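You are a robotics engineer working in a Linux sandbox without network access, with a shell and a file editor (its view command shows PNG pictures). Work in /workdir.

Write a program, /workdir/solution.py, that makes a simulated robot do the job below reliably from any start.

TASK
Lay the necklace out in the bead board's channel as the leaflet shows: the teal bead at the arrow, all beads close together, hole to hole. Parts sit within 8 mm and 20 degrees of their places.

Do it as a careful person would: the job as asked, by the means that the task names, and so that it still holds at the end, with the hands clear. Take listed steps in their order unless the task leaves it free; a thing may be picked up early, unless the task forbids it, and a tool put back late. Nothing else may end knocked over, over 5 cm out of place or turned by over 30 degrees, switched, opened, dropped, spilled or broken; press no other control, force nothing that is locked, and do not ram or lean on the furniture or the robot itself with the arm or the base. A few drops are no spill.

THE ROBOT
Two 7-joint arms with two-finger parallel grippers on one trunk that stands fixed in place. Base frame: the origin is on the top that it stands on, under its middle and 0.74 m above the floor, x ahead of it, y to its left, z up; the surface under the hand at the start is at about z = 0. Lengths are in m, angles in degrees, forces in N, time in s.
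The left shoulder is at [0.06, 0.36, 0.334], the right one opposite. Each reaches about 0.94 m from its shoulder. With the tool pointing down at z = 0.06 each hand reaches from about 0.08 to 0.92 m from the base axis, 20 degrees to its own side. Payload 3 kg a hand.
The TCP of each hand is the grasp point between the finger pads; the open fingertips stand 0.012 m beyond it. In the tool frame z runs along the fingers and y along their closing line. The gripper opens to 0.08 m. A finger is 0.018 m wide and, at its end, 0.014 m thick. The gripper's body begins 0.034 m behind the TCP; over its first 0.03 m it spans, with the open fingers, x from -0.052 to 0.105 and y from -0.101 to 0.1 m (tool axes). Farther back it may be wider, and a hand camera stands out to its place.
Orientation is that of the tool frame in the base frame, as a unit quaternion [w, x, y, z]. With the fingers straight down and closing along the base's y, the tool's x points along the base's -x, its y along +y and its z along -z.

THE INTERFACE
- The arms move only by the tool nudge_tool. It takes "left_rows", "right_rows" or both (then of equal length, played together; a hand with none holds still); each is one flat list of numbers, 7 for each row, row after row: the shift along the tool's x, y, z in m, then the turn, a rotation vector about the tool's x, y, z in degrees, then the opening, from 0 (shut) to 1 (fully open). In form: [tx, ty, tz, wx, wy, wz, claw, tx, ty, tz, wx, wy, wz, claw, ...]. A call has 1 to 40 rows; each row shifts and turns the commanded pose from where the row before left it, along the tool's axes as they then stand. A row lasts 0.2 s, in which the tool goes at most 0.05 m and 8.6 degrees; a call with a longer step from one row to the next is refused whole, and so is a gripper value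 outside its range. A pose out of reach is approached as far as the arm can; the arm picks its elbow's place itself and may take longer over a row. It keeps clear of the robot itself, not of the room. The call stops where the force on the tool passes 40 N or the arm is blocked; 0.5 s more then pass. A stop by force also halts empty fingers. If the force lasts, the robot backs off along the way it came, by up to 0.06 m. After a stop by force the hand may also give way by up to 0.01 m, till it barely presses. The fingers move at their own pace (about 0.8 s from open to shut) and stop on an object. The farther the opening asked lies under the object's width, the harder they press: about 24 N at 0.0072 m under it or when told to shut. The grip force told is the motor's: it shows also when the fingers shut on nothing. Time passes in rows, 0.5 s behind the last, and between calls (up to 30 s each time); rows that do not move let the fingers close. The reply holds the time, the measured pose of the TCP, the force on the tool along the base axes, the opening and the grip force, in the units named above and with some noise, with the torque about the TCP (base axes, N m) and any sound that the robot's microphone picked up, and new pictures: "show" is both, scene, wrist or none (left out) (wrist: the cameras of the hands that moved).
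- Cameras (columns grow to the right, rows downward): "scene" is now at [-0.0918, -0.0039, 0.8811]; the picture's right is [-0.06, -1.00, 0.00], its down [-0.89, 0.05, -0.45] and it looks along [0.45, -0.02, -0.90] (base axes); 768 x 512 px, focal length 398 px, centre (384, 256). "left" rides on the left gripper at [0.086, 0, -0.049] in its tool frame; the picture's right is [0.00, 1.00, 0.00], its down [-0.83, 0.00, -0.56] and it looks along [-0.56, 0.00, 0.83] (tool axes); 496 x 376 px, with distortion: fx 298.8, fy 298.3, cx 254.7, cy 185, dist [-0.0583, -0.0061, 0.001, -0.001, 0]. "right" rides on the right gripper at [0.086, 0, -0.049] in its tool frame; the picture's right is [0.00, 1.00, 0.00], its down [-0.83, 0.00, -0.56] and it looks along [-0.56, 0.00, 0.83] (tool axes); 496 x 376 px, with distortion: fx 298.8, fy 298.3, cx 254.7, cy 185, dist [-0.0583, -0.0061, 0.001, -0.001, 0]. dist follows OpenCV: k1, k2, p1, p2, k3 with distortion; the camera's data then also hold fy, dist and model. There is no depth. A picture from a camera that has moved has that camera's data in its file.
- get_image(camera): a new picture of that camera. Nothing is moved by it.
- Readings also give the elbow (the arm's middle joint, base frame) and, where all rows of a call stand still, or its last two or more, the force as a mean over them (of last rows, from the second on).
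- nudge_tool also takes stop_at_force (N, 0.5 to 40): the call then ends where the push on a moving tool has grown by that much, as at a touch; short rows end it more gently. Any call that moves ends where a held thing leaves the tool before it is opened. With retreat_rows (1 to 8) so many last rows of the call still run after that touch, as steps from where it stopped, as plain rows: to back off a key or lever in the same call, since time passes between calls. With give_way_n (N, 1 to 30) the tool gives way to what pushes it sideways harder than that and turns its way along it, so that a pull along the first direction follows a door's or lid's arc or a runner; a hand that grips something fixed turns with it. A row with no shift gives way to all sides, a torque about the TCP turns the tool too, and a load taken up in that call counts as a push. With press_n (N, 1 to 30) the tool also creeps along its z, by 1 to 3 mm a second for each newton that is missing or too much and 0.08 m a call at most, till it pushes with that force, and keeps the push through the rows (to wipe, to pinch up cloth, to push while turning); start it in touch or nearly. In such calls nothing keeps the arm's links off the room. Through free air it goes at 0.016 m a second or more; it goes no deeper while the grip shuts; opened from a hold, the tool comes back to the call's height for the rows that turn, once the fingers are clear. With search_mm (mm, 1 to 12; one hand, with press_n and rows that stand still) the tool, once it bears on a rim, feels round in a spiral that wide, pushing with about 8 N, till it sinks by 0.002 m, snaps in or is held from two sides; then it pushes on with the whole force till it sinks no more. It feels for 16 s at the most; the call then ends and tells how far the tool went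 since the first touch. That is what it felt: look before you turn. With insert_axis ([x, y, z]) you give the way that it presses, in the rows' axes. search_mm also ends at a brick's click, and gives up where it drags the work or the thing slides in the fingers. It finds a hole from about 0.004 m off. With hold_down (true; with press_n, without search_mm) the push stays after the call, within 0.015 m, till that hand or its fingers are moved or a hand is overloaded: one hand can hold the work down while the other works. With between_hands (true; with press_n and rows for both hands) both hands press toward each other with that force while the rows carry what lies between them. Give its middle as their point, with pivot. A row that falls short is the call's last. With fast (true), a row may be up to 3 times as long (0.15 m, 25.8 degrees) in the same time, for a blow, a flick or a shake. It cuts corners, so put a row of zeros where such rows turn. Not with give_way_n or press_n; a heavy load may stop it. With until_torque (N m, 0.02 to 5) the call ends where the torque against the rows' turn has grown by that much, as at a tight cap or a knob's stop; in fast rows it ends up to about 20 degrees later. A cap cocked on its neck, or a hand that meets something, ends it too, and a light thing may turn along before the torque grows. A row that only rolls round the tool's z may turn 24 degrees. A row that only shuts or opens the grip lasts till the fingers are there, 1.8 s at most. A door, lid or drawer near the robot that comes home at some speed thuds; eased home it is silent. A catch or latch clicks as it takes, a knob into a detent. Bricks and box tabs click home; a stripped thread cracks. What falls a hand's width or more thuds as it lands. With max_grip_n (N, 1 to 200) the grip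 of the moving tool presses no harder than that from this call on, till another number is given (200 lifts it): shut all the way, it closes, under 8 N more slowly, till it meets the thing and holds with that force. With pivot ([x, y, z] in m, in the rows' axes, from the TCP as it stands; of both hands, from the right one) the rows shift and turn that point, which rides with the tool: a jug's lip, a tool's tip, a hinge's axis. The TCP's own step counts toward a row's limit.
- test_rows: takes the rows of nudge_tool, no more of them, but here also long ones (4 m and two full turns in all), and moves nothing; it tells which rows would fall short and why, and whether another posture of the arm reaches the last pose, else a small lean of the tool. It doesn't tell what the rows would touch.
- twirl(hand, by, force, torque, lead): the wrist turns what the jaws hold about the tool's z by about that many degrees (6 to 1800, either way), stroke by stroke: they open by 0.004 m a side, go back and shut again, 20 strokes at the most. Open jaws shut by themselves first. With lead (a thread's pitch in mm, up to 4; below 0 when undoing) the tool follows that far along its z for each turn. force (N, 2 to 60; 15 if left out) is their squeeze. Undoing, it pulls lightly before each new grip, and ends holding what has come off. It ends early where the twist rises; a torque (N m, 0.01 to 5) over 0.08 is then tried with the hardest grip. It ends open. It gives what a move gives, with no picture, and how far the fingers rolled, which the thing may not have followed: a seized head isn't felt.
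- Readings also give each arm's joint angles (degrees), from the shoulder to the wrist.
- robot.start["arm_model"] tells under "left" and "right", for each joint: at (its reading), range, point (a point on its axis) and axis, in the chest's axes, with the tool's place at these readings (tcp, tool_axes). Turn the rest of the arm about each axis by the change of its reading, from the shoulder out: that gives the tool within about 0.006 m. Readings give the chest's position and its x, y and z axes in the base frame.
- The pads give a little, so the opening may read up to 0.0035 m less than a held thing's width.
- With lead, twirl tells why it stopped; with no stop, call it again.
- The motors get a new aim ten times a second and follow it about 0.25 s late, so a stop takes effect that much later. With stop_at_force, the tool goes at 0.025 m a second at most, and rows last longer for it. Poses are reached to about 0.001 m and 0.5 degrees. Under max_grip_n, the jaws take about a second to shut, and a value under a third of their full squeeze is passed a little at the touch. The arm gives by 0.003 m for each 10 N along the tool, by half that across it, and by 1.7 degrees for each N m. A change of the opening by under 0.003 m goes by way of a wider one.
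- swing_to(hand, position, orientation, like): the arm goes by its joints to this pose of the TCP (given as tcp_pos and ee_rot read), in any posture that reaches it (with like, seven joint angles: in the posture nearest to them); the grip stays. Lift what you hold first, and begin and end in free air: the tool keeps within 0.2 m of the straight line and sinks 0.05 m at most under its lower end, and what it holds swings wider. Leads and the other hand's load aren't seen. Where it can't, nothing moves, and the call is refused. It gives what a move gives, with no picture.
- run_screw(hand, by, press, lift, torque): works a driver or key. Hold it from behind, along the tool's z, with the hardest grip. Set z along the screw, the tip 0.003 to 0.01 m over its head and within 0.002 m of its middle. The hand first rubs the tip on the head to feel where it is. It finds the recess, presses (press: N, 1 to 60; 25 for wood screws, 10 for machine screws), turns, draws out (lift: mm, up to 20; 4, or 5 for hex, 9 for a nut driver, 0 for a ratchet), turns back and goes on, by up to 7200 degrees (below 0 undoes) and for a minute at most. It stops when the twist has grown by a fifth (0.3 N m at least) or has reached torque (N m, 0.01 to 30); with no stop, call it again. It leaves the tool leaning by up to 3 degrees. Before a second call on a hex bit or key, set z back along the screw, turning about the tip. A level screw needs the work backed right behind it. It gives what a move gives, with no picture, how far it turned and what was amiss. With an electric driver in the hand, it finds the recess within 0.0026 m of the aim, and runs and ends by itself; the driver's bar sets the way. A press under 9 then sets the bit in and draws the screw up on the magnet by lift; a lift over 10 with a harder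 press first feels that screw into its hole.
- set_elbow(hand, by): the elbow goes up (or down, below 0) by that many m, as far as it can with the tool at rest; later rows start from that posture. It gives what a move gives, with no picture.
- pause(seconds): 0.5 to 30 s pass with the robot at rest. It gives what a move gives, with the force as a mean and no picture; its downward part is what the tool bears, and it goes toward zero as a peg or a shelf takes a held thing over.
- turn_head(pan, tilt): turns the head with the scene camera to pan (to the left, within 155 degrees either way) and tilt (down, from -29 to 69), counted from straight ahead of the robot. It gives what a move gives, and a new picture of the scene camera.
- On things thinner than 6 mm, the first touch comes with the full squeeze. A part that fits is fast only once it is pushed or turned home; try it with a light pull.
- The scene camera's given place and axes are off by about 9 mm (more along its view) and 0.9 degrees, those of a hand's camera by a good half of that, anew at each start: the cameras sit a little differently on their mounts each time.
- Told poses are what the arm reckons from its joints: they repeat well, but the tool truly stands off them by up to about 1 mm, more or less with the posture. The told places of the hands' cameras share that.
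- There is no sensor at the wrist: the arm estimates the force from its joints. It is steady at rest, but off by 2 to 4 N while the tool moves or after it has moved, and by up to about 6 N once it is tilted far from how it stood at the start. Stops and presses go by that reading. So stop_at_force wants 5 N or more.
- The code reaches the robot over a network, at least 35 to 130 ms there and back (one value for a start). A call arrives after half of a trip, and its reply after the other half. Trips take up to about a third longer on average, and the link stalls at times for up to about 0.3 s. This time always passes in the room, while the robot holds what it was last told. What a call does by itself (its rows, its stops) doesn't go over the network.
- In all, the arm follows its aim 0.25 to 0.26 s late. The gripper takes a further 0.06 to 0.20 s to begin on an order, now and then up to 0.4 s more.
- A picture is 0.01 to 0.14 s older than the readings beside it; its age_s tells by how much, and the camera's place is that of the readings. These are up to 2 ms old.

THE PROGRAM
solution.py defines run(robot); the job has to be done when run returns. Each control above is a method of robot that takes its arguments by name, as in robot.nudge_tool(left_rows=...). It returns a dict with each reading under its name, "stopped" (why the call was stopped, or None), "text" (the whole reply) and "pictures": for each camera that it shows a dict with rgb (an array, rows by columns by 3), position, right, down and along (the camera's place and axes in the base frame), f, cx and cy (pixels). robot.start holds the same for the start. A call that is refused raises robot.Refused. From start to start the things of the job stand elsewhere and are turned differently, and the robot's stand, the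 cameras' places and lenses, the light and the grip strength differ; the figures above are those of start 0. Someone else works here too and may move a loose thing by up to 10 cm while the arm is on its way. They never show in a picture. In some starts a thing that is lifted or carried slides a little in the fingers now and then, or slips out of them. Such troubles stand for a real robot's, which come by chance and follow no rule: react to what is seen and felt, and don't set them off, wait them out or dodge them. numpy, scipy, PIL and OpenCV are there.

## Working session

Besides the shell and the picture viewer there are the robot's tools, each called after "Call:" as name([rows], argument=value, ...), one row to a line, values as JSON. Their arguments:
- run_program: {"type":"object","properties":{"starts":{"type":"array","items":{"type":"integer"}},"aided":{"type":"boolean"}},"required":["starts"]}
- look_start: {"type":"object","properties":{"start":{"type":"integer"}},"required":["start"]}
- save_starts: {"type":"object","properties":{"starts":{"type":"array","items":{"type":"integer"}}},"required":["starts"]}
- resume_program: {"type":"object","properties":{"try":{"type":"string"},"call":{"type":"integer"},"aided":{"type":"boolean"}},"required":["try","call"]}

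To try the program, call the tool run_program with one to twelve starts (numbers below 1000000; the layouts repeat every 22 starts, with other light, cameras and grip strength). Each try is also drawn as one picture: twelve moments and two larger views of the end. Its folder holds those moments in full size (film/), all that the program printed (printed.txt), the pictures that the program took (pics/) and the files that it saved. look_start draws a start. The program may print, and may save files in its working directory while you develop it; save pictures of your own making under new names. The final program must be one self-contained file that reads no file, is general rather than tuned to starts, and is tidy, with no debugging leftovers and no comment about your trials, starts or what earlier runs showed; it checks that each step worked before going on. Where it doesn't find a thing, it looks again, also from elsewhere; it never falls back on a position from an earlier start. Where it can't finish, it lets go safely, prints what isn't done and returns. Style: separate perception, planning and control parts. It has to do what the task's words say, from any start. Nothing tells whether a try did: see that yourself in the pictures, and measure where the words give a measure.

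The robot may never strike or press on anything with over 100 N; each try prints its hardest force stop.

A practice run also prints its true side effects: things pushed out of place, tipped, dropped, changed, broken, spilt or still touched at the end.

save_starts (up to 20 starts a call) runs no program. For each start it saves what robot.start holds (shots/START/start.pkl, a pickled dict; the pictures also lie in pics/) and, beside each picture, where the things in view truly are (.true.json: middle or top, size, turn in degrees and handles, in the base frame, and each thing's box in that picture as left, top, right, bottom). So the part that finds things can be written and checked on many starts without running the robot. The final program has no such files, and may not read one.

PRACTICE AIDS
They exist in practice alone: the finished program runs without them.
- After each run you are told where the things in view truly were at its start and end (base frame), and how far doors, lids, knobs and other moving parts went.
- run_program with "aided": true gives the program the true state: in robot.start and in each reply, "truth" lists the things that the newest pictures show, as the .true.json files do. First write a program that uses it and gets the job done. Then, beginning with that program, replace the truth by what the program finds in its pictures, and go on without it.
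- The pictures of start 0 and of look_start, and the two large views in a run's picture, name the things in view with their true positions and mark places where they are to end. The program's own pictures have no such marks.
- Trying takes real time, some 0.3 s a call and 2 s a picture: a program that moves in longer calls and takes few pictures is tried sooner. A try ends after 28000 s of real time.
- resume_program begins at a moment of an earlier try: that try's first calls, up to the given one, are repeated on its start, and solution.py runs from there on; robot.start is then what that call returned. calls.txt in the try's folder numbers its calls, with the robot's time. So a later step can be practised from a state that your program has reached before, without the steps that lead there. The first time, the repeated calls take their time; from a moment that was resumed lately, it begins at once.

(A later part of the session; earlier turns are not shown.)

```bash
cd /workdir && cat src/30_board.py src/35_furniture.py src/40_fit.py src/45_spot.py
```

```text
# =============================================================================
# Perception: the bead board, and the cameras' mounts
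# =============================================================================

def greyness(tone, wood=0.42):
    """1 for grey and white, -1 for wood of this yellowness."""
    return np.clip((wood - 0.15 - tone[..., 2]) / 0.1, -1, 1)


def plan_evidence(views, plan, height, judge):
    """What judge makes of the shades on a level plane, as a mean over the views; 0 where unseen."""
    votes, voters = 0.0, 0.0
    for view in views:
        rgb, valid = view.resample(plan.points(height), cv2.GaussianBlur(view.colours, (0, 0), 0.8))
        votes, voters = votes + judge(shades(rgb)) * valid, voters + valid
    return votes / np.maximum(voters, 1)


def spot_board(view):
    """The board's rough place: a grey rectangle in wood, with a white arrow.  None if unseen."""
    def template(local):
        distance = box_distance(local, MAT_HALF)
        return contrast((distance < 0) & (distance > -0.03), (distance > 0) & (distance < 0.016))

    plan = Plan((0.0, -0.42), (0.62, 0.42), 0.004)
    rgb, valid = view.resample(plan.points(MAT_HEIGHT))
    wood = np.percentile(shades(rgb[valid])[:, 2], 65) if valid.any() else 0.0
    evidence = plan_evidence([view], plan, MAT_HEIGHT, lambda tone: greyness(tone, wood - 0.04))
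    mat, score = best_rectangle(evidence, plan, template, np.arange(0, 180, 4), MAT_HEIGHT)
    if score < 0.6:
        return None
    light = cv2.GaussianBlur(view.colours.min(2), (0, 0), 1.0)
    spots = ARROW.mean(0) + 0.003 * np.stack(np.meshgrid([-1, 0, 1], [-1, 0, 1]), -1)
    choices = [Frame(mat.origin, wrap(mat.yaw + half_turn)) for half_turn in (0, 180)]
    return max(choices, key=lambda frame: view.resample(frame.to_world(spots), light)[0].max())


def light_marks(view, board):
    """The board coordinates of the small light marks on and around the mat."""
    plan = Plan((-0.11, -0.10), (0.11, 0.125), 0.0005)
    grey, valid = view.resample(board.to_world(plan.points(0.0)), view.colours.min(2))
    grey = cv2.GaussianBlur(grey, (0, 0), 1.0)
    ground = cv2.medianBlur(np.clip(grey, 0, 255).astype(np.uint8), 15).astype(np.float32)
    excess = (grey - ground) / (ground + 10) * cv2.erode(valid.astype(np.uint8), np.ones((9, 9)))
    count, labels, stats, _ = cv2.connectedComponentsWithStats((excess > 0.055).astype(np.uint8))
    marks = []
    for label in range(1, count):
        left, top, width, height, area = stats[label]
        if 10 <= area <= 130 and 6 <= max(width, height) <= 28:
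            window = np.s_[top:top + height, left:left + width]
            weight = (excess[window] - 0.04) * (labels[window] == label)
            marks.append([np.average(plan.x[window], weights=weight),
                          np.average(plan.y[window], weights=weight)])
    return np.array(marks).reshape(-1, 2)


def match_ticks(view, board, slack):
    """The ticks seen, and their pixels, if the board is within slack of its supposed place."""
    marks, pattern = light_marks(view, board), TICKS @ [1, 1j]
    nothing = np.zeros((0, 2)), np.zeros((0, 2))
    if len(marks) < 5:
        return nothing
    spots, step = marks @ [1, 1j], 0.0005
    blank = np.ones((601, 601), np.uint8)
    blank[tuple(np.round(marks[:, ::-1] / step + 300).astype(int).T)] = 0
    likeness = np.exp(-(cv2.distanceTransform(blank, cv2.DIST_L2, 5) * step / 0.0016) ** 2)
    best, guess = 0.0, pattern
    for stretch in np.exp(square_spots(2.5 * slack, 0.018)):
        shifts = np.append((spots[:, None] - pattern * stretch).ravel(), 0)
        guesses = pattern * stretch + shifts[np.abs(shifts) < slack, None]
        scores = read_spots(likeness, guesses / step).sum(1)
        if scores.max() > best:
            best, guess = scores.max(), guesses[scores.argmax()]
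    for tolerance in (0.0025, 0.0018, 0.0012):
        nearest = np.abs(guess[:, None] - spots).argmin(1)
        near = np.abs(guess - spots[nearest]) < tolerance
        if near.sum() < 5:
            return nothing
        guess = np.polyval(np.polyfit(pattern[near], spots[nearest[near]], 1), pattern)
    return TICKS[near], view.project(board.to_world(marks[nearest[near]]))


def calibrate(views, board):
    """Fit the camera's mount and the board's place to the ticks in several views of one hand.

    Returns the board's frame, or None if the views don't agree with the pattern.
    """
    camera = views[0].camera

    def apply(values):
        camera.mount = values[3:]
        return Frame(np.append(values[:2], MAT_HEIGHT), np.degrees(values[2]))

    def misfit(values, matches):
        frame = apply(values)
        errors = [(view.project(frame.to_world(ticks)) - pixels).ravel()
                  for view, (ticks, pixels) in zip(views, matches)]
        return np.concatenate(errors + [values[3:6] / 0.02, values[6:] / 0.03])

    values = np.r_[board.origin[:2], np.radians(board.yaw), camera.mount]
    for slack in (0.03, 0.012, 0.003):
        matches = [match_ticks(view, board, slack) for view in views]
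        matches = [(ticks, pixels) if len(ticks) >= 14 else (ticks[:0], pixels[:0]) for ticks, pixels in matches]
        fit = least_squares(misfit, values, args=(matches,), x_scale=0.001, loss="soft_l1", f_scale=0.5)
        values = fit.x
        board = apply(values)
    enough = sum(len(ticks) > 0 for ticks, _ in matches) >= 3
    if enough and np.median(np.abs(fit.fun)) < 0.6:
        return board
    camera.mount = np.zeros(6)
    return None


def refit_board(view, board, slack=0.003, least=6):
    """The board's frame as this view's ticks tell it; None if they aren't about where they were."""
    ticks, pixels = match_ticks(view, board, slack)
    if len(ticks) < least:
        return None

    def misfit(change):
        frame = Frame(board.origin + np.append(change[:2], 0.0), board.yaw + np.degrees(change[2]))
        return np.append((view.project(frame.to_world(ticks)) - pixels).ravel(), change[2] / 0.003)

    change = least_squares(misfit, np.zeros(3), x_scale=0.001, loss="soft_l1", f_scale=0.5).x
    return Frame(board.origin + np.append(change[:2], 0.0), board.yaw + np.degrees(change[2]))


def find_board(views, board):
    """The board's frame in views from above, wherever it now is; None if unseen."""
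    for search in (False, True):
        for view in views:
            rough = spot_board(view) if search else board
            found = rough and refit_board(view, rough, 0.03 if search else 0.003, 25)
            if found:
                return found
    return None


def learn_cast(view, board):
    """Take the mat's grey for the camera's neutral colour."""
    grey, valid = view.resample(board.to_world(Plan((-0.05, -0.03), (0.05, 0.08), 0.004).points(0.0)),
                                view.rgb.astype(np.float32))
    colour = np.median(grey[valid], axis=0)
    view.camera.cast = (colour / colour.mean()).astype(np.float32)



# =============================================================================
# Perception: the leaflet and the trays
# =============================================================================

def spot_leaflet(views, board):
    """The middle of the standing leaflet's foot, its x pointing to the back.  None if unseen."""
    def template(local):
        back, aside = local[..., 0], np.abs(local[..., 1]) - LEAFLET_HALF_WIDTH
        sheet = (back > 0) & (back < 0.04) & (aside < 0)
        return contrast(sheet, (back > -0.02) & (back < 0.04) & (aside < 0.03) & ~sheet)

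    plan = Plan((0.3, -0.6), (0.72, 0.6), 0.004)
    evidence = plan_evidence(views, plan, 0.0, greyness)
    evidence[box_distance(board.to_local(plan.points(0.0))[..., :2], BOARD_HALF) < 0.005] = -1
    foot, score = best_rectangle(evidence, plan, template, np.arange(-32, 33, 4), 0.0)
    return foot if score > 0.4 else None


def spot_trays(views):
    """The places of the reddish trays."""
    def template(local):
        distance = box_distance(local, TRAY_HALF)
        return contrast((distance < 0) & (distance > -0.02), (distance > 0) & (distance < 0.01))

    def redness(tone):
        return np.clip((tone[..., 1] - 0.35 * tone[..., 2] - 0.08) / 0.06, -1, 1)

    plan = Plan((0.0, -0.62), (0.62, 0.62), 0.002)
    evidence = plan_evidence(views, plan, TRAY_HEIGHT, redness)
    trays = []
    while len(trays) < 3:
        tray, score = best_rectangle(evidence, plan, template, np.arange(0, 180, 5), TRAY_HEIGHT)
        if score < 0.5:
            break
        trays.append(tray)
        evidence[box_distance(tray.to_local(plan.points(0.0))[..., :2], TRAY_HALF) < 0] = -1
    return trays


# =============================================================================
# Perception: one bead, from close by
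# =============================================================================
# Points of a picture are complex numbers here, and so are edges: an edge's
# angle is twice that of its normal, so that it doesn't matter which side is darker.

RIM_WEIGHT, HOLE_WEIGHT, FACE_WEIGHT = 0.7, 0.2, 0.2


def edge_field(rgb, valid, blur, floor):
    """The edges of a picture, each measured against the others around it."""
    tone = cv2.GaussianBlur(shades(rgb + 12.0) * np.float32([1.0, 1.6, 1.0]), (0, 0), blur)
    slope = np.gradient(tone, axis=1) + 1j * np.gradient(tone, axis=0)
    power = (np.abs(slope) ** 2).sum(2) * blur ** 2
    usable = cv2.erode(valid.astype(np.uint8), np.ones((int(3 * blur) | 1,) * 2))
    around = cv2.GaussianBlur(power * usable, (0, 0), 3 * blur)
    return (usable * blur ** 2 * (slope ** 2).sum(2) / (power + around + floor ** 2)).astype(np.complex64)


def roundness(edges, kind, spots, scale):
    """How plainly edges run round each of the spots at a bead's size; scale is in pixels a metre."""
    around = np.exp(2j * np.pi * np.arange(32) / 32)[:, None]
    radii = np.linspace(0.96 * min(kind.radius, kind.half), 1.02 * np.hypot(kind.half, kind.face), 6)
    return (read_spots(edges, (spots[:, None, None] + around * radii) * scale) * around.conj() ** 2).real.max(2).mean(1)


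def kind_by_colour(rgb, usual):
    """The kind of bead that has these colours where that brightness is usual, or None."""
    tone = np.median(shades(rgb), axis=0) - [usual, 0, 0]
    misfits = [np.linalg.norm((tone - kind.tone) / [0.25, 0.06, 0.08] / (1 + np.hypot(*kind.tone[1:]))) for kind in KINDS]
    return KINDS[np.argmin(misfits)] if min(misfits) < 3 else None


@lru_cache(maxsize=None)
def bead_shapes(kind, distance):
    """A bead's looks for each whole angle between its hole and the line of sight.

    Gives points with the edges expected there (outline, rim of the end face,
    ribs), and points of the end face (the hole first, then smooth ones).
    """
    around = np.exp(2j * np.pi * np.arange(48) / 48)
    normals = np.exp(2j * np.pi * np.arange(180) / 180)
    along = np.linspace(-1, 1, 11)[:, None]
    narrowing = kind.radius ** 2 - kind.face ** 2
    radii = np.sqrt(kind.radius ** 2 - narrowing * along ** 2)
    flat = np.r_[0, around[::6] * (kind.face + HOLE_RADIUS) / 2]
    points, edges, faces = [], [], []
    for angle in np.radians(np.arange(91)):
        def nearness(x, ring):
            return x * np.cos(angle) - ring.real * np.sin(angle)

        def seen(x, ring):
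            return (x * np.sin(angle) + ring.real * np.cos(angle) + 1j * ring.imag) / (1 - nearness(x, ring) / distance)

        cloud = seen(along * kind.half, radii * around)
        support = (cloud.reshape(-1, 1) * normals.conj()).real.max(0)
        reach = support / np.maximum((around[:, None] * normals.conj()).real, 1e-6)

        rim = cloud[-1, ::2]
        tangent = np.roll(rim, -1) - np.roll(rim, 1)
        inside = (support - (rim[:, None] * normals.conj()).real).min(1)
        facing = np.clip((np.cos(angle) - kind.half / distance) / 0.2, 0, 1)
        weight = facing * np.clip(inside / 0.001, 0, 1) * np.abs(tangent) / (0.5 * kind.radius)

        ribs = np.s_[2:-1:2, ::3]
        front = nearness(along * narrowing / kind.half, radii * around)[ribs].ravel().argsort()[-24:]
        rib_ways = np.gradient(cloud, axis=0)[ribs].ravel()[front]

        points.append(np.r_[around * reach.min(1), rim, cloud[ribs].ravel()[front]])
        edges.append(np.r_[normals[reach.argmin(1)] ** 2 / 48,
                           -np.exp(2j * np.angle(tangent)) * weight * RIM_WEIGHT / 24,
                           -np.exp(2j * np.angle(rib_ways)) * kind.ribs / 24])
        faces.append(seen(kind.half, flat))
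    return np.array(points), np.array(edges), np.array(faces)


class Sight:
    """A view's close-up around a point, on a plane square to the line of sight."""
    STEP = 0.00025

    def __init__(self, view, point, reach):
        self.eye, self.point = view.place, point
        self.distance = np.linalg.norm(point - self.eye)
        self.ray = (point - self.eye) / self.distance
        right = unit(np.cross(view.axes[:, 1], self.ray))
        down = np.cross(self.ray, right)
        self.basis = right + 1j * down
        self.half = int(reach / self.STEP)
        ticks = np.arange(-self.half, self.half + 1) * self.STEP
        self.rgb, self.valid = view.resample(point + ticks[None, :, None] * right + ticks[:, None, None] * down)
        blur = max(1.5, 0.9 * self.distance / view.focal[0] / self.STEP)
        self.edges = edge_field(self.rgb, self.valid, blur, 0.02)
        self.holes = self._dark_dots(blur)

    def _dark_dots(self, blur):
        light = cv2.GaussianBlur(np.log(self.rgb.max(2) + 12.0), (0, 0), max(blur, 2.0))
        ring = 0.0022 / self.STEP * np.exp(2j * np.pi * np.arange(10) / 10)
        around = np.sort([np.roll(light, (round(z.imag), round(z.real)), (0, 1)) for z in ring], axis=0)[1]
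        return np.tanh(np.maximum(around - light, 0) / 0.15) * self.valid

    def flatten(self, points):
        offset = points - self.point
        return offset @ self.basis / (1 + offset @ self.ray / self.distance)

    def direction(self, spot):
        return unit(self.point + (spot * self.basis.conj()).real - self.eye)

    def read(self, image, spots):
        return read_spots(image, spots / self.STEP)

    def match(self, kind, axes, spots, scale=1.0):
        """How well a bead fits, for each of the axes (rows) with its middle at each of the spots (columns)."""
        points, edges, faces = bead_shapes(kind, round(max(self.distance, 0.06) / 0.02) * 0.02)
        facing = -axes @ self.ray
        angle = np.round(np.degrees(np.arccos(np.minimum(np.abs(facing), 1)))).astype(int)
        twist = np.exp(1j * np.angle(axes @ self.basis * np.where(facing < 0, -1, 1)))[:, None]

        def placed(shape):
            return (shape[angle] * twist)[:, None] * np.reshape(scale, (-1, 1)) + spots[:, None]

        outline = np.einsum("asp,ap->as", self.read(self.edges, placed(points)), (edges[angle] * twist ** 2).conj())
        face = placed(faces)
        end = HOLE_WEIGHT * self.read(self.holes, face[..., 0]) - FACE_WEIGHT * np.abs(self.read(self.edges, face[..., 1:])).mean(2)
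        return outline.real + end * np.clip((np.abs(facing[:, None]) - 0.15) / 0.25, 0, 1)

    def roundest_spot(self, kind, slack):
        """Where, within slack, a round thing of the bead's size is."""
        spots = square_spots(slack, 0.0008)
        spots = spots[np.abs(spots) <= slack]
        return spots[roundness(self.edges, kind, spots, 1 / self.STEP).argmax()]


def spread_axes(count):
    """Unit vectors spread evenly over the upper half of a sphere."""
    height = (np.arange(count) + 0.5) / count
    flat = np.sqrt(1 - height ** 2) * np.exp(2.399963j * np.arange(count))
    return np.column_stack([flat.real, flat.imag, height])


def meeting_point(eyes, directions, guess, pull=1e-3):
    """The point nearest to all lines of sight; the guess settles what they leave open."""
    across = [np.eye(3) - np.outer(d, d) for d in directions]
    return np.linalg.solve(sum(across) + pull * np.eye(3), sum(a @ e for a, e in zip(across, eyes)) + pull * guess)


Fit = namedtuple("Fit", "centre axis score margin")


def fit_bead(views, kind, guess, slack, axes=spread_axes(500)):
    """Fit the bead's outline, end face and hole to views of it; a single view leaves it at the guess's height.

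    The score is the match in the worst view; the margin is the lead over any clearly other axis.
    """
    size = np.hypot(kind.half, kind.face) + 0.005
    sights = [Sight(view, guess, size + slack) for view in views]
    eyes = [sight.eye for sight in sights]
    tables, spots = [], []
    for sight in sights:
        spots.append(sight.roundest_spot(kind, slack) + square_spots(0.0018, 0.0006))
        tables.append(sight.match(kind, axes, spots[-1]))
    total = np.mean([table.max(1) for table in tables], axis=0)
    best = total.argmax()
    axis = axes[best]
    margin = total[best] - total[line_angle(axes, axis) > 25].max(initial=0.0)
    lines = [sight.direction(spot[table[best].argmax()]) for sight, spot, table in zip(sights, spots, tables)]
    centre = meeting_point(eyes, lines, guess)

    cube = np.column_stack(combinations(*[np.arange(-2, 3)] * 3))
    if len(views) == 1:
        cube = cube - np.outer(cube @ lines[0], lines[0])
    score = 0.0
    for step, swing in ((0.0005, 0.06), (0.00025, 0.03)):
        first = unit(np.cross(axis, [0.3, 0.5, 0.8]))
        tips = square_spots(2 * swing, swing)[:, None]
        near_axes = unit(axis + tips.real * first + tips.imag * np.cross(axis, first))
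        centres = centre + cube * step
        tables = np.array([sight.match(kind, near_axes, sight.flatten(centres),
                                       sight.distance / np.linalg.norm(centres - sight.eye, axis=1))
                           for sight in sights])
        table = tables.mean(0)
        score = tables.reshape(len(views), -1)[:, table.argmax()].min()
        weight = np.exp((table - table.max()) / 0.008)
        axis, centre = unit(weight.sum(1) @ near_axes), weight.sum(0) @ centres / weight.sum()
    if len(views) == 1 and lines[0][2] < -0.4:
        centre = centre + lines[0] * (guess[2] - centre[2]) / lines[0][2]
    return Fit(centre, axis, score, margin)


# =============================================================================
# Perception: all beads, from above
# =============================================================================

Sighting = namedtuple("Sighting", "kind eye ray point score")


def sightings(view, bench):
    """The round things with a bead's colour and size in a view from above.

    The view is redrawn stereographically about the vertical, which makes every ball a circle.
    """
    half = int(view.focal[0])
    flat = square_spots(1.0, 1 / half).reshape(2 * half + 1, -1)
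    rays = unit(np.stack([flat.real, flat.imag, np.abs(flat) ** 2 / 4 - 1], -1))
    rgb, valid = view.resample(view.place + rays)
    edges = edge_field(rgb, valid, 1.1, 0.02)
    scales = half * (1 - np.abs(flat) ** 2 / 4) / (view.place[2] - MAT_HEIGHT)

    offsets, rings = square_spots(24, 1).reshape(49, 49), []
    for radius in np.geomspace(0.0075, 0.016, 7) * scales.max():
        ring = np.exp(-((np.abs(offsets) - radius) / (0.12 * radius)) ** 2)
        ring = (ring / ring.sum() * np.exp(2j * np.angle(offsets))).astype(np.complex64)
        rings.append(cv2.filter2D(edges.real, -1, ring.real) + cv2.filter2D(edges.imag, -1, ring.imag))
    rings = np.max(rings, axis=0)
    peaks = (rings > 0.14) & (rings == cv2.dilate(rings, np.ones((5, 5)))) & valid & (np.abs(flat) < 0.93)

    disc, usual = square_spots(0.005, 0.00125), view.brightness
    for spot, ray, scale in zip(flat[peaks] * half, rays[peaks], scales[peaks]):
        kind = kind_by_colour(read_spots(rgb, spot + disc * scale), usual)
        score = roundness(edges, kind, spot / scale + square_spots(0.001, 0.001), scale).max() if kind else 0.0
        if score > 0.4:
            point = view.place + ray * (TRAY_HEIGHT + kind.radius - view.place[2]) / ray[2]
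            point = point + ray * (bench.ground(point) - TRAY_HEIGHT) / ray[2]
            if -0.1 < point[0] < BACK_ROW and abs(point[1]) < SIDE_WALL and not bench.hides(point, view.place):
                yield Sighting(kind, view.place, ray, point, score)


def spot_beads(seen):
    """The beads that the sightings agree on, no more of a kind than there are."""
    seen, spots = sorted(seen, key=lambda found: -found.score), []
    while seen:
        first = seen[0]
        near = [np.linalg.norm(np.cross(found.ray, first.point - found.eye)) < first.kind.radius + 0.003 for found in seen]
        group = {tuple(found.eye): found for found, close in reversed(list(zip(seen, near))) if close}.values()
        seen = [found for found, close in zip(seen, near) if not close]
        votes = {kind: sum(found.score - 0.38 for found in group if found.kind is kind) for kind in KINDS}
        kind = max(votes, key=votes.get)
        eyes, rays = zip(*[(found.eye, found.ray) for found in group if found.kind is kind])
        spots.append((votes[kind], Bead(kind, meeting_point(eyes, rays, first.point, 0.05))))
    beads = []
    for vote, bead in sorted(spots, key=lambda spot: -spot[0]):
        if vote > 0.1 and sum(other.kind is bead.kind for other in beads) < sum(slot.kind is bead.kind for slot in SLOTS):
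            beads.append(bead)
    return beads
```

```bash
cd /workdir && cat src/50_routes.py src/55_moves.py
```

```text
# =============================================================================
# Planning: room for the hand, reach and routes
# =============================================================================

def balls(xs, ys, zs, radius):
    return np.column_stack(combinations(xs, ys, zs, [radius]))


# The hand as balls (x, y, z, radius) in the tool frame; a finger's y counts from its pad.
FINGER = np.vstack([
    balls(np.linspace(-1, 1, 5) * FINGER_HALF_WIDTH, [0.0, 0.007, FINGER_THICKNESS], [FINGER_TIP], 0.0005),
    balls(np.linspace(-1, 1, 3) * FINGER_HALF_WIDTH, [0.0, 0.015], [0.003], 0.0005),
    balls([-0.0095, 0.0095], [0.0, 0.019], [-0.008], 0.001),
    balls([-0.0105, 0.0105], [0.0, 0.025], [-0.022], 0.001)])
BODY = np.vstack([
    balls([-0.016, 0.016], np.linspace(-0.094, 0.094, 13), [-0.042], 0.011),
    balls([-0.016, 0.016], np.linspace(-0.08, 0.08, 5), [-0.085], 0.024),
    balls([-0.047], [-0.011, 0.0, 0.011], [-0.046, -0.062], 0.007),
    balls([0.093], [-0.009, 0.009], [-0.052], 0.007),
    balls([0.080, 0.095], [0.0], [-0.064], 0.014),
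    balls([0.0], [0.0], [-0.13], 0.055),
    balls([0.0], [0.0], [-0.21, -0.28], 0.075)])
SELF_MARGIN = 0.026    # the arm keeps this far from the robot's other parts
HELD_BEAD = balls([0.0], [0.0], [0.006], 0.018)


def hand_clearance(bench, poses, inner, outer, without=None, loaded=False):
    """The least room around the hand at each pose, while its opening is anywhere from inner to outer."""
    finger = np.tile(FINGER, (len(poses.p), 1, 1))
    finger[..., 1] += np.where(FINGER[:, 1] == 0, np.reshape(inner, (-1, 1)), np.reshape(outer, (-1, 1))) / 2
    rest = np.vstack([BODY, HELD_BEAD]) if loaded else BODY
    hand = np.concatenate([finger, finger * [1, -1, 1, 1], np.tile(rest, (len(poses.p), 1, 1))], axis=1)
    points = hand[..., :3] @ poses.R.transpose(0, 2, 1) + poses.p[:, None]
    own = robot_distance(points[:, 2 * len(FINGER):][:, :len(BODY)]) - BODY[:, 3] - SELF_MARGIN
    return np.minimum((bench.clearance(points, without) - hand[..., 3]).min(1), own.min(1))


def to_polar(side, pose):
    """Radius and bearing about the shoulder, height, twist, and the lean as a rotation vector's x and y."""
    offset = pose.p - SHOULDERS[side]
    bearing = heading(offset)
    fingers = pose.R[..., 2]
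    hinge = np.cross(-UP, fingers)
    lean = hinge / np.sinc(np.arccos(np.clip(-fingers[..., 2:], -1, 1)) / np.pi)
    upright = Rotation.from_rotvec(-lean).apply(np.array(pose.R[..., 0]))
    twist = wrap(heading(upright) - bearing - 180 - MID_TWIST[side]) + MID_TWIST[side]
    lean = (lean[..., 0] + 1j * lean[..., 1]) * np.exp(-1j * np.radians(bearing))
    return np.stack([np.hypot(offset[..., 0], offset[..., 1]), bearing, pose.p[..., 2], twist, lean.real, lean.imag], -1)


def from_polar(side, values):
    radius, bearing, height, twist, lean_x, lean_y = np.moveaxis(np.asarray(values, float), -1, 0)
    place = SHOULDERS[side] * [1, 1, 0] + level(bearing) * radius[..., None] + UP * height[..., None]
    lean = level(bearing) * lean_x[..., None] + level(bearing + 90) * lean_y[..., None]
    return Pose(place, Rotation.from_rotvec(lean).as_matrix() @ tool_axes(twist + bearing + 180, 0.0))


def strain(side, poses):
    """How awkward poses are for an arm: about 0 well inside its reach, infinite outside."""
    fingers = poses.R[..., 2]
    wrist = poses.p - WRIST_BACK * fingers - SHOULDERS[side]
    outward = unit(wrist * [1, 1, 0])
    wrist = wrist - WRIST_OFFSET * unit(outward - fingers * (outward * fingers).sum(-1, keepdims=True))
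    spare = np.minimum((wrist * outward).sum(-1) - WRIST_NEAREST, WRIST_FARTHEST - np.linalg.norm(wrist, axis=-1))
    twist = np.abs(to_polar(side, poses)[..., 3] - MID_TWIST[side]) / TWIST_RANGE
    return np.where((spare > 0) & (twist < 1), np.exp(-np.abs(spare) / 0.025) + twist ** 8, np.inf)


def steps_between(poses):
    """The shifts and turns, each in the tool's axes as they then stand, that lead from pose to pose."""
    before = poses.R[:-1].transpose(0, 2, 1)
    return np.hstack([np.einsum("nij,nj->ni", before, np.diff(poses.p, axis=0)),
                      np.degrees(Rotation.from_matrix(before @ poses.R[1:]).as_rotvec())])


def sweep(side, waypoints, step=0.04):
    """Poses through the waypoints, a row apart, on arcs about the shoulder."""
    corners = [to_polar(side, pose) for pose in waypoints]
    values = [corners[0]]
    for first, second in zip(corners, corners[1:]):
        probe = steps_between(from_polar(side, np.linspace(first, second, 9)))
        rows = 8 * max(np.linalg.norm(probe[:, :3], axis=1).max() / step, np.linalg.norm(probe[:, 3:], axis=1).max() / 8.0)
        if rows > 1e-4:
            values.extend(np.linspace(first, second, int(np.ceil(rows)) + 1)[1:])
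    return from_polar(side, values + values[-1:])


def drawn_in(side, pose):
    """The upright pose nearest to the shoulder on the same bearing."""
    values = to_polar(side, pose)
    return from_polar(side, [WRIST_NEAREST + WRIST_OFFSET + 0.01, *values[1:4], 0.0, 0.0])


CARRY_HEIGHT = 0.072


def routes(bench, side, start, goal, opening, held=None):
    """Lists of waypoints from start to goal that have room, the lowest and most direct first."""
    for height in (CARRY_HEIGHT, 0.10, 0.15, 0.22, 0.33):
        first, last = raised(start, height), raised(goal, height)
        for detour in ([], [drawn_in(side, first)], [drawn_in(side, last)], [drawn_in(side, first), drawn_in(side, last)]):
            room = hand_clearance(bench, sweep(side, [first, *detour, last], 0.015), opening, opening, held, held is not None)
            if room.min() >= min(0.002, room[0], room[-1]) - 0.0005:
                yield [first, *detour, last, goal]


def rest_pose(side):
    return from_polar(side, [0.34, 0.0, 0.55, 0.0, 0.0, 0.0])


def aimed_pose(target, distance, yaw, pitch):
    """The pose whose camera has the target in the middle of its picture."""
    return pose_with(target, CAMERA_MOUNT + distance * CAMERA_SIGHT, tool_axes(yaw, pitch))


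# =============================================================================
# Planning: where to look from, how to take a bead and how to set it down
# =============================================================================

PITCHES = np.r_[-35:56:5, 57.0]
LOOK_OPENING, RELEASE_GAP, RELEASE_HEIGHT = 0.04, 0.0025, 0.0004


class Grip(namedtuple("Grip", "hold axis width")):
    """A held bead's middle and axis in the tool frame, and its width between the pads; or a batch of these."""

    def pick(self, index):
        return Grip(self.hold[index], self.axis[index], self.width[index])

    def repeat(self, count):
        return Grip(np.tile(self.hold, (count, 1)), np.tile(self.axis, (count, 1)), np.full(count, self.width))


# opening: that of the fingers on the way down; slot: None for a stop on the mat.
Move = namedtuple("Move", "side grasp opening grip release slot")


def cheapest_first(cost, has_room, group):
    """Indices that have room, by rising cost and only the best of each group."""
    order = np.argsort(cost)[:np.isfinite(cost).sum()]
    taken = []
    for first in range(0, len(order), 200):
        part = order[first:first + 200]
        part = part[~np.isin(group[part], taken)]
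        for index in part[has_room(part)]:
            if group[index] not in taken:
                taken.append(group[index])
                yield index


def upright_strain(side, point):
    """How awkward it is for an arm to work at a point with the fingers straight down."""
    yaw = heading(point - SHOULDERS[side]) + 180 + MID_TWIST[side]
    return np.minimum(strain(side, Pose(point, tool_axes(yaw, 0.0))), 4.0)


def calibration_poses(side, board):
    """Views of the board from several heights and sides."""
    bearing = heading(board.origin - SHOULDERS[side])
    return [aimed_pose(board.origin, distance, bearing + 180 + twist * SIDES[side], pitch)
            for distance, twist, pitch in ((0.33, 0, 34), (0.25, 70, 20), (0.15, 0, 0), (0.25, -60, 20), (0.2, -140, 0))]


def survey_poses(side):
    """Views straight down that cover this arm's half of the bench."""
    sign = SIDES[side]
    return [pose_with(np.array([x, y * sign, z]), CAMERA_MOUNT, tool_axes(180 + yaw * sign, 34.0)) for x, y, z, yaw in
            ((0.24, 0.42, 0.35, 0), (0.44, 0.36, 0.39, 0), (0.40, 0.08, 0.39, -30), (0.18, 0.14, 0.35, -60))]


def overview_poses(bench, side, target, distance=0.27):
    """Poses, best first, that show a point of the bench and what lies around it."""
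    yaw, pitch = combinations(np.arange(0, 360, 15), (0, 17, 34))
    poses = aimed_pose(target, distance, yaw, pitch)
    hidden = [bench.hides(target, eye) for eye in poses.p + poses.R @ CAMERA_MOUNT]

    def has_room(part):
        return hand_clearance(bench, poses.pick(part), FULL_OPENING, FULL_OPENING) > 0.005

    return map(poses.pick, cheapest_first(np.where(hidden, np.inf, strain(side, poses) - pitch / 25), has_room, yaw // 45))


def viewpoints(bench, side, bead, now, earlier):
    """Poses for a close look at a bead, best first: into its hole, and unlike the earlier views."""
    yaw, pitch, back = combinations(np.arange(0, 360, 15), (-20, -10, 0, 15, 30, 45), (0.048, 0.07, 0.11))
    poses = pose_with(bead.centre, np.column_stack([0.053 - 0.68 * back, 0 * back, back]), tool_axes(yaw, pitch))
    lines = unit(poses.p + poses.R @ CAMERA_MOUNT - bead.centre)
    room = bench.clearance(bead.centre + lines[:, None] * np.linspace(0.015, 0.11, 20)[:, None], bead).min(1)
    cost = (strain(side, poses) + (back - 0.048) / 0.025 + ((pitch + 5) / 30) ** 2
            + 3 * np.maximum(1 - room / bead.kind.radius, 0)
            + np.abs(to_polar(side, poses)[:, 3] - to_polar(side, now)[3]) / 200)
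    if bead.axis is not None:
        cost += 2 * (1 - np.abs(lines @ bead.axis))
    for view in earlier:
        cost += 6 * np.maximum(1 - line_angle(lines, unit(view.place - bead.centre)) / 50, 0)

    def has_room(part):
        return hand_clearance(bench, poses.pick(part), LOOK_OPENING, LOOK_OPENING) > 0.003

    return map(poses.pick, cheapest_first(cost, has_room, yaw))


class Grasps:
    """Every way in which an arm can take a bead, and what speaks against each."""

    def __init__(self, bench, side, bead):
        self.bench, self.side, self.bead = bench, side, bead
        yaws, pitches = combinations(heading(bead.axis) + np.arange(0, 360, 10), PITCHES)
        stances = np.flatnonzero(np.isfinite(strain(side, pose_with(bead.centre, 0.006 * UP, tool_axes(yaws, pitches)))))
        self.stance, aside, depth, gap = combinations(
            stances, np.linspace(-0.005, 0.005, 5), (0.003, 0.0045, 0.006, 0.008), (0.006, 0.003))
        axes = tool_axes(yaws[self.stance], pitches[self.stance])
        hold, axis = np.column_stack([aside, 0 * aside, FINGER_TIP - depth]), bead.axis @ axes
        self.grips = Grip(hold, axis, 2 * extent(bead.kind, axis[:, 1]))
        self.poses = pose_with(bead.centre, hold, axes)
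        self.opening = self.grips.width + 2 * gap
        self.askew = np.degrees(np.arcsin(np.minimum(np.abs(axis[:, 1]), 1)))
        off_middle = np.abs(aside) + 0.3 * bead.kind.half * np.sin(np.radians(2 * self.askew))
        self.cost = (strain(side, self.poses) + (pitches[self.stance] / 25) ** 2 + 0.6 * (off_middle / 0.005) ** 2
                     + ((0.008 - depth) / 0.005) ** 2 + 0.5 * (gap < 0.005))

    def has_room(self, index):
        return hand_clearance(self.bench, self.poses.pick(index), self.grips.width[index], self.opening[index], self.bead) > 0

    def move(self, index, release, slot):
        return Move(self.side, self.poses.pick(index), self.opening[index], self.grips.pick(index), release, slot)


def release_room(bench, bead, grips, poses):
    return hand_clearance(bench, poses, grips.width - 0.0015, grips.width + 2 * RELEASE_GAP, bead)


def level_pitch(axis):
    """The tool's pitch at which a held bead's axis is level."""
    return (np.degrees(np.arctan2(axis[..., 2], axis[..., 0])) + 90) % 180 - 90


def seat_poses(centre, direction, grips, pitch):
    """The poses that bring held beads to a centre, the camera's end of their axes towards a direction."""
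    axis = np.einsum("...ij,...j->...i", tool_axes(0.0, pitch), grips.axis)
    yaw = heading(direction) - heading(axis * np.where(axis[..., :1] < 0, -1, 1))
    return pose_with(centre + UP * RELEASE_HEIGHT, grips.hold, tool_axes(yaw, pitch))


def direct_moves(bench, side, bead, slot):
    """Costs and moves, best first, that take the bead straight to its slot."""
    grasps = Grasps(bench, side, bead)
    index, facing = combinations(np.flatnonzero(grasps.askew < 46), [1, -1])
    grips = grasps.grips.pick(index)
    pitch = np.clip(level_pitch(grips.axis), PITCHES[0], PITCHES[-1])
    tilt = np.abs(pitch - level_pitch(grips.axis))
    releases = seat_poses(slot.centre(bench.board), facing[:, None] * slot.outward(bench.board), grips, pitch)
    cost = (grasps.cost[index] + (grasps.askew[index] / 18) ** 2 + strain(side, releases) + (pitch / 25) ** 2
            + np.where(tilt < 8, tilt / 4, np.inf) + 0.6 * (facing < 0) * (slot.arc != 0))

    def has_room(part):
        room = grasps.has_room(index[part])
        room[room] = release_room(bench, bead, grips.pick(part[room]), releases.pick(part[room])) > 0
        return room

    for best in cheapest_first(cost, has_room, grasps.stance[index] * 2 + (facing < 0)):
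        yield cost[best], grasps.move(index[best], releases.pick(best), slot)


def mat_releases(bench, side, bead, grip, slot):
    """Costs and poses, best first, that lay a held bead on a free spot in the mat's flat middle."""
    local = np.column_stack(combinations(np.linspace(-0.04, 0.04, 5), np.linspace(-0.03, 0.07, 6)))
    spots = bench.board.to_world(local)
    ease = np.min([upright_strain(arm, spots) + upright_strain(arm, slot.centre(bench.board)) for arm in SIDES], axis=0)
    ease += np.linalg.norm(local - [0.0, 0.02], axis=1) / 0.05
    ease[np.hypot(local[:, 0], np.minimum(local[:, 1] - BEND_CENTRE, 0)) > 0.045] = np.inf
    for other in bench.beads:
        ease[np.linalg.norm((spots - other.centre)[:, :2], axis=1) < (0.01 if other is bead else 0.04)] = np.inf

    spot, yaw, pitch = combinations(np.arange(len(spots)), np.arange(0, 360, 20), PITCHES)
    axes = tool_axes(yaw, pitch)
    axis = axes @ grip.axis
    poses = pose_with(spots[spot] + UP * (extent(bead.kind, axis[:, 2:]) + RELEASE_HEIGHT), grip.hold, axes)
    cost = strain(side, poses) + ease[spot] + (axis[:, 2] / 0.3) ** 2 + (pitch / 30) ** 2 + 0.4 * axis[:, 1] ** 2

    def has_room(part):
        return release_room(bench, bead, grip.repeat(len(part)), poses.pick(part)) > 0

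    return ((cost[best], poses.pick(best)) for best in cheapest_first(cost, has_room, yaw // 60))


def stopover_moves(bench, side, bead, slot):
    """Costs and moves, best first, that take the bead any way they can and lay it on the mat."""
    grasps = Grasps(bench, side, bead)
    rise = np.abs(grasps.grips.axis @ tool_axes(0.0, PITCHES)[:, 2].T)
    cost = grasps.cost + 1.5 * np.sin(np.radians(2 * grasps.askew)) ** 2 + ((rise / 0.3) ** 2 + (PITCHES / 30) ** 2).min(1)
    for best in islice(cheapest_first(cost, grasps.has_room, grasps.stance), 20):
        for _, release in islice(mat_releases(bench, side, bead, grasps.grips.pick(best), slot), 2):
            yield cost[best], grasps.move(best, release, None)


def plan_moves(bench, bead, slot, at_work):
    """Moves that bring the bead to its slot or else onto the mat, best first."""
    fits = bead.kind is slot.kind and not in_the_way(bench, slot, bead)
    for planner in (direct_moves, stopover_moves) if fits else (stopover_moves,):
        plans = merge(*[islice(planner(bench, side, bead, slot), 12) for side in SIDES],
                      key=lambda plan: plan[0] + 0.4 * (plan[1].side != at_work))
        yield from (move for _, move in plans)


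def in_the_way(bench, slot, bead):
    """The other loose beads that lie in a slot or too near it for the fingers."""
    def blocks(other):
        offset, along = other.centre - slot.centre(bench.board), slot.outward(bench.board)
        return (abs(offset @ along) < slot.kind.half + other.kind.half + 0.001
                and np.linalg.norm(np.cross(offset, along)) < slot.kind.radius + other.kind.radius + 0.02
                and other.centre[2] > MAT_HEIGHT and bench.ground(other.centre) == MAT_HEIGHT)

    return [other for other in bench.beads if other is not bead and other.slot is None and blocks(other)]


def candidates(bench, slot):
    """The loose beads for a slot: first the one that has less far to go here than to the slot opposite."""
    here, opposite = (Slot(slot.kind, way).centre(bench.board) for way in (slot.way, -slot.way))
    return sorted((bead for bead in bench.beads if bead.kind is slot.kind and bead.slot is None),
                  key=lambda bead: np.linalg.norm(bead.centre - here) / np.linalg.norm(bead.centre - opposite))


def seat(bench, slot):
    """Where a slot's bead is to go: its place, or a little farther out where its inner neighbour needs that."""
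    centre = slot.centre(bench.board)
    inner = KINDS[max(KINDS.index(slot.kind) - 1, 0)]
    neighbour = bench.bead_in(Slot(inner, slot.way if inner.place else 1))
    if neighbour is None or not slot.arc:
        return centre
    along = slot.way * neighbour.slot.way * neighbour.slot.outward(bench.board)
    crowding = (neighbour.centre - neighbour.slot.centre(bench.board)) @ along
    return centre + slot.outward(bench.board) * np.clip(crowding - 0.0003, 0.0, 0.003)


def is_seated(bench, slot, bead, lenient=False):
    """Whether a bead lies in the slot, well within what the job allows."""
    place = np.linalg.norm(bead.centre - slot.centre(bench.board))
    aim = np.linalg.norm(bead.centre - seat(bench, slot))
    angle = line_angle(bead.axis, slot.outward(bench.board))
    return place < 0.006 and angle < 17 if lenient else place < 0.005 and aim < 0.003 and angle < 12
```

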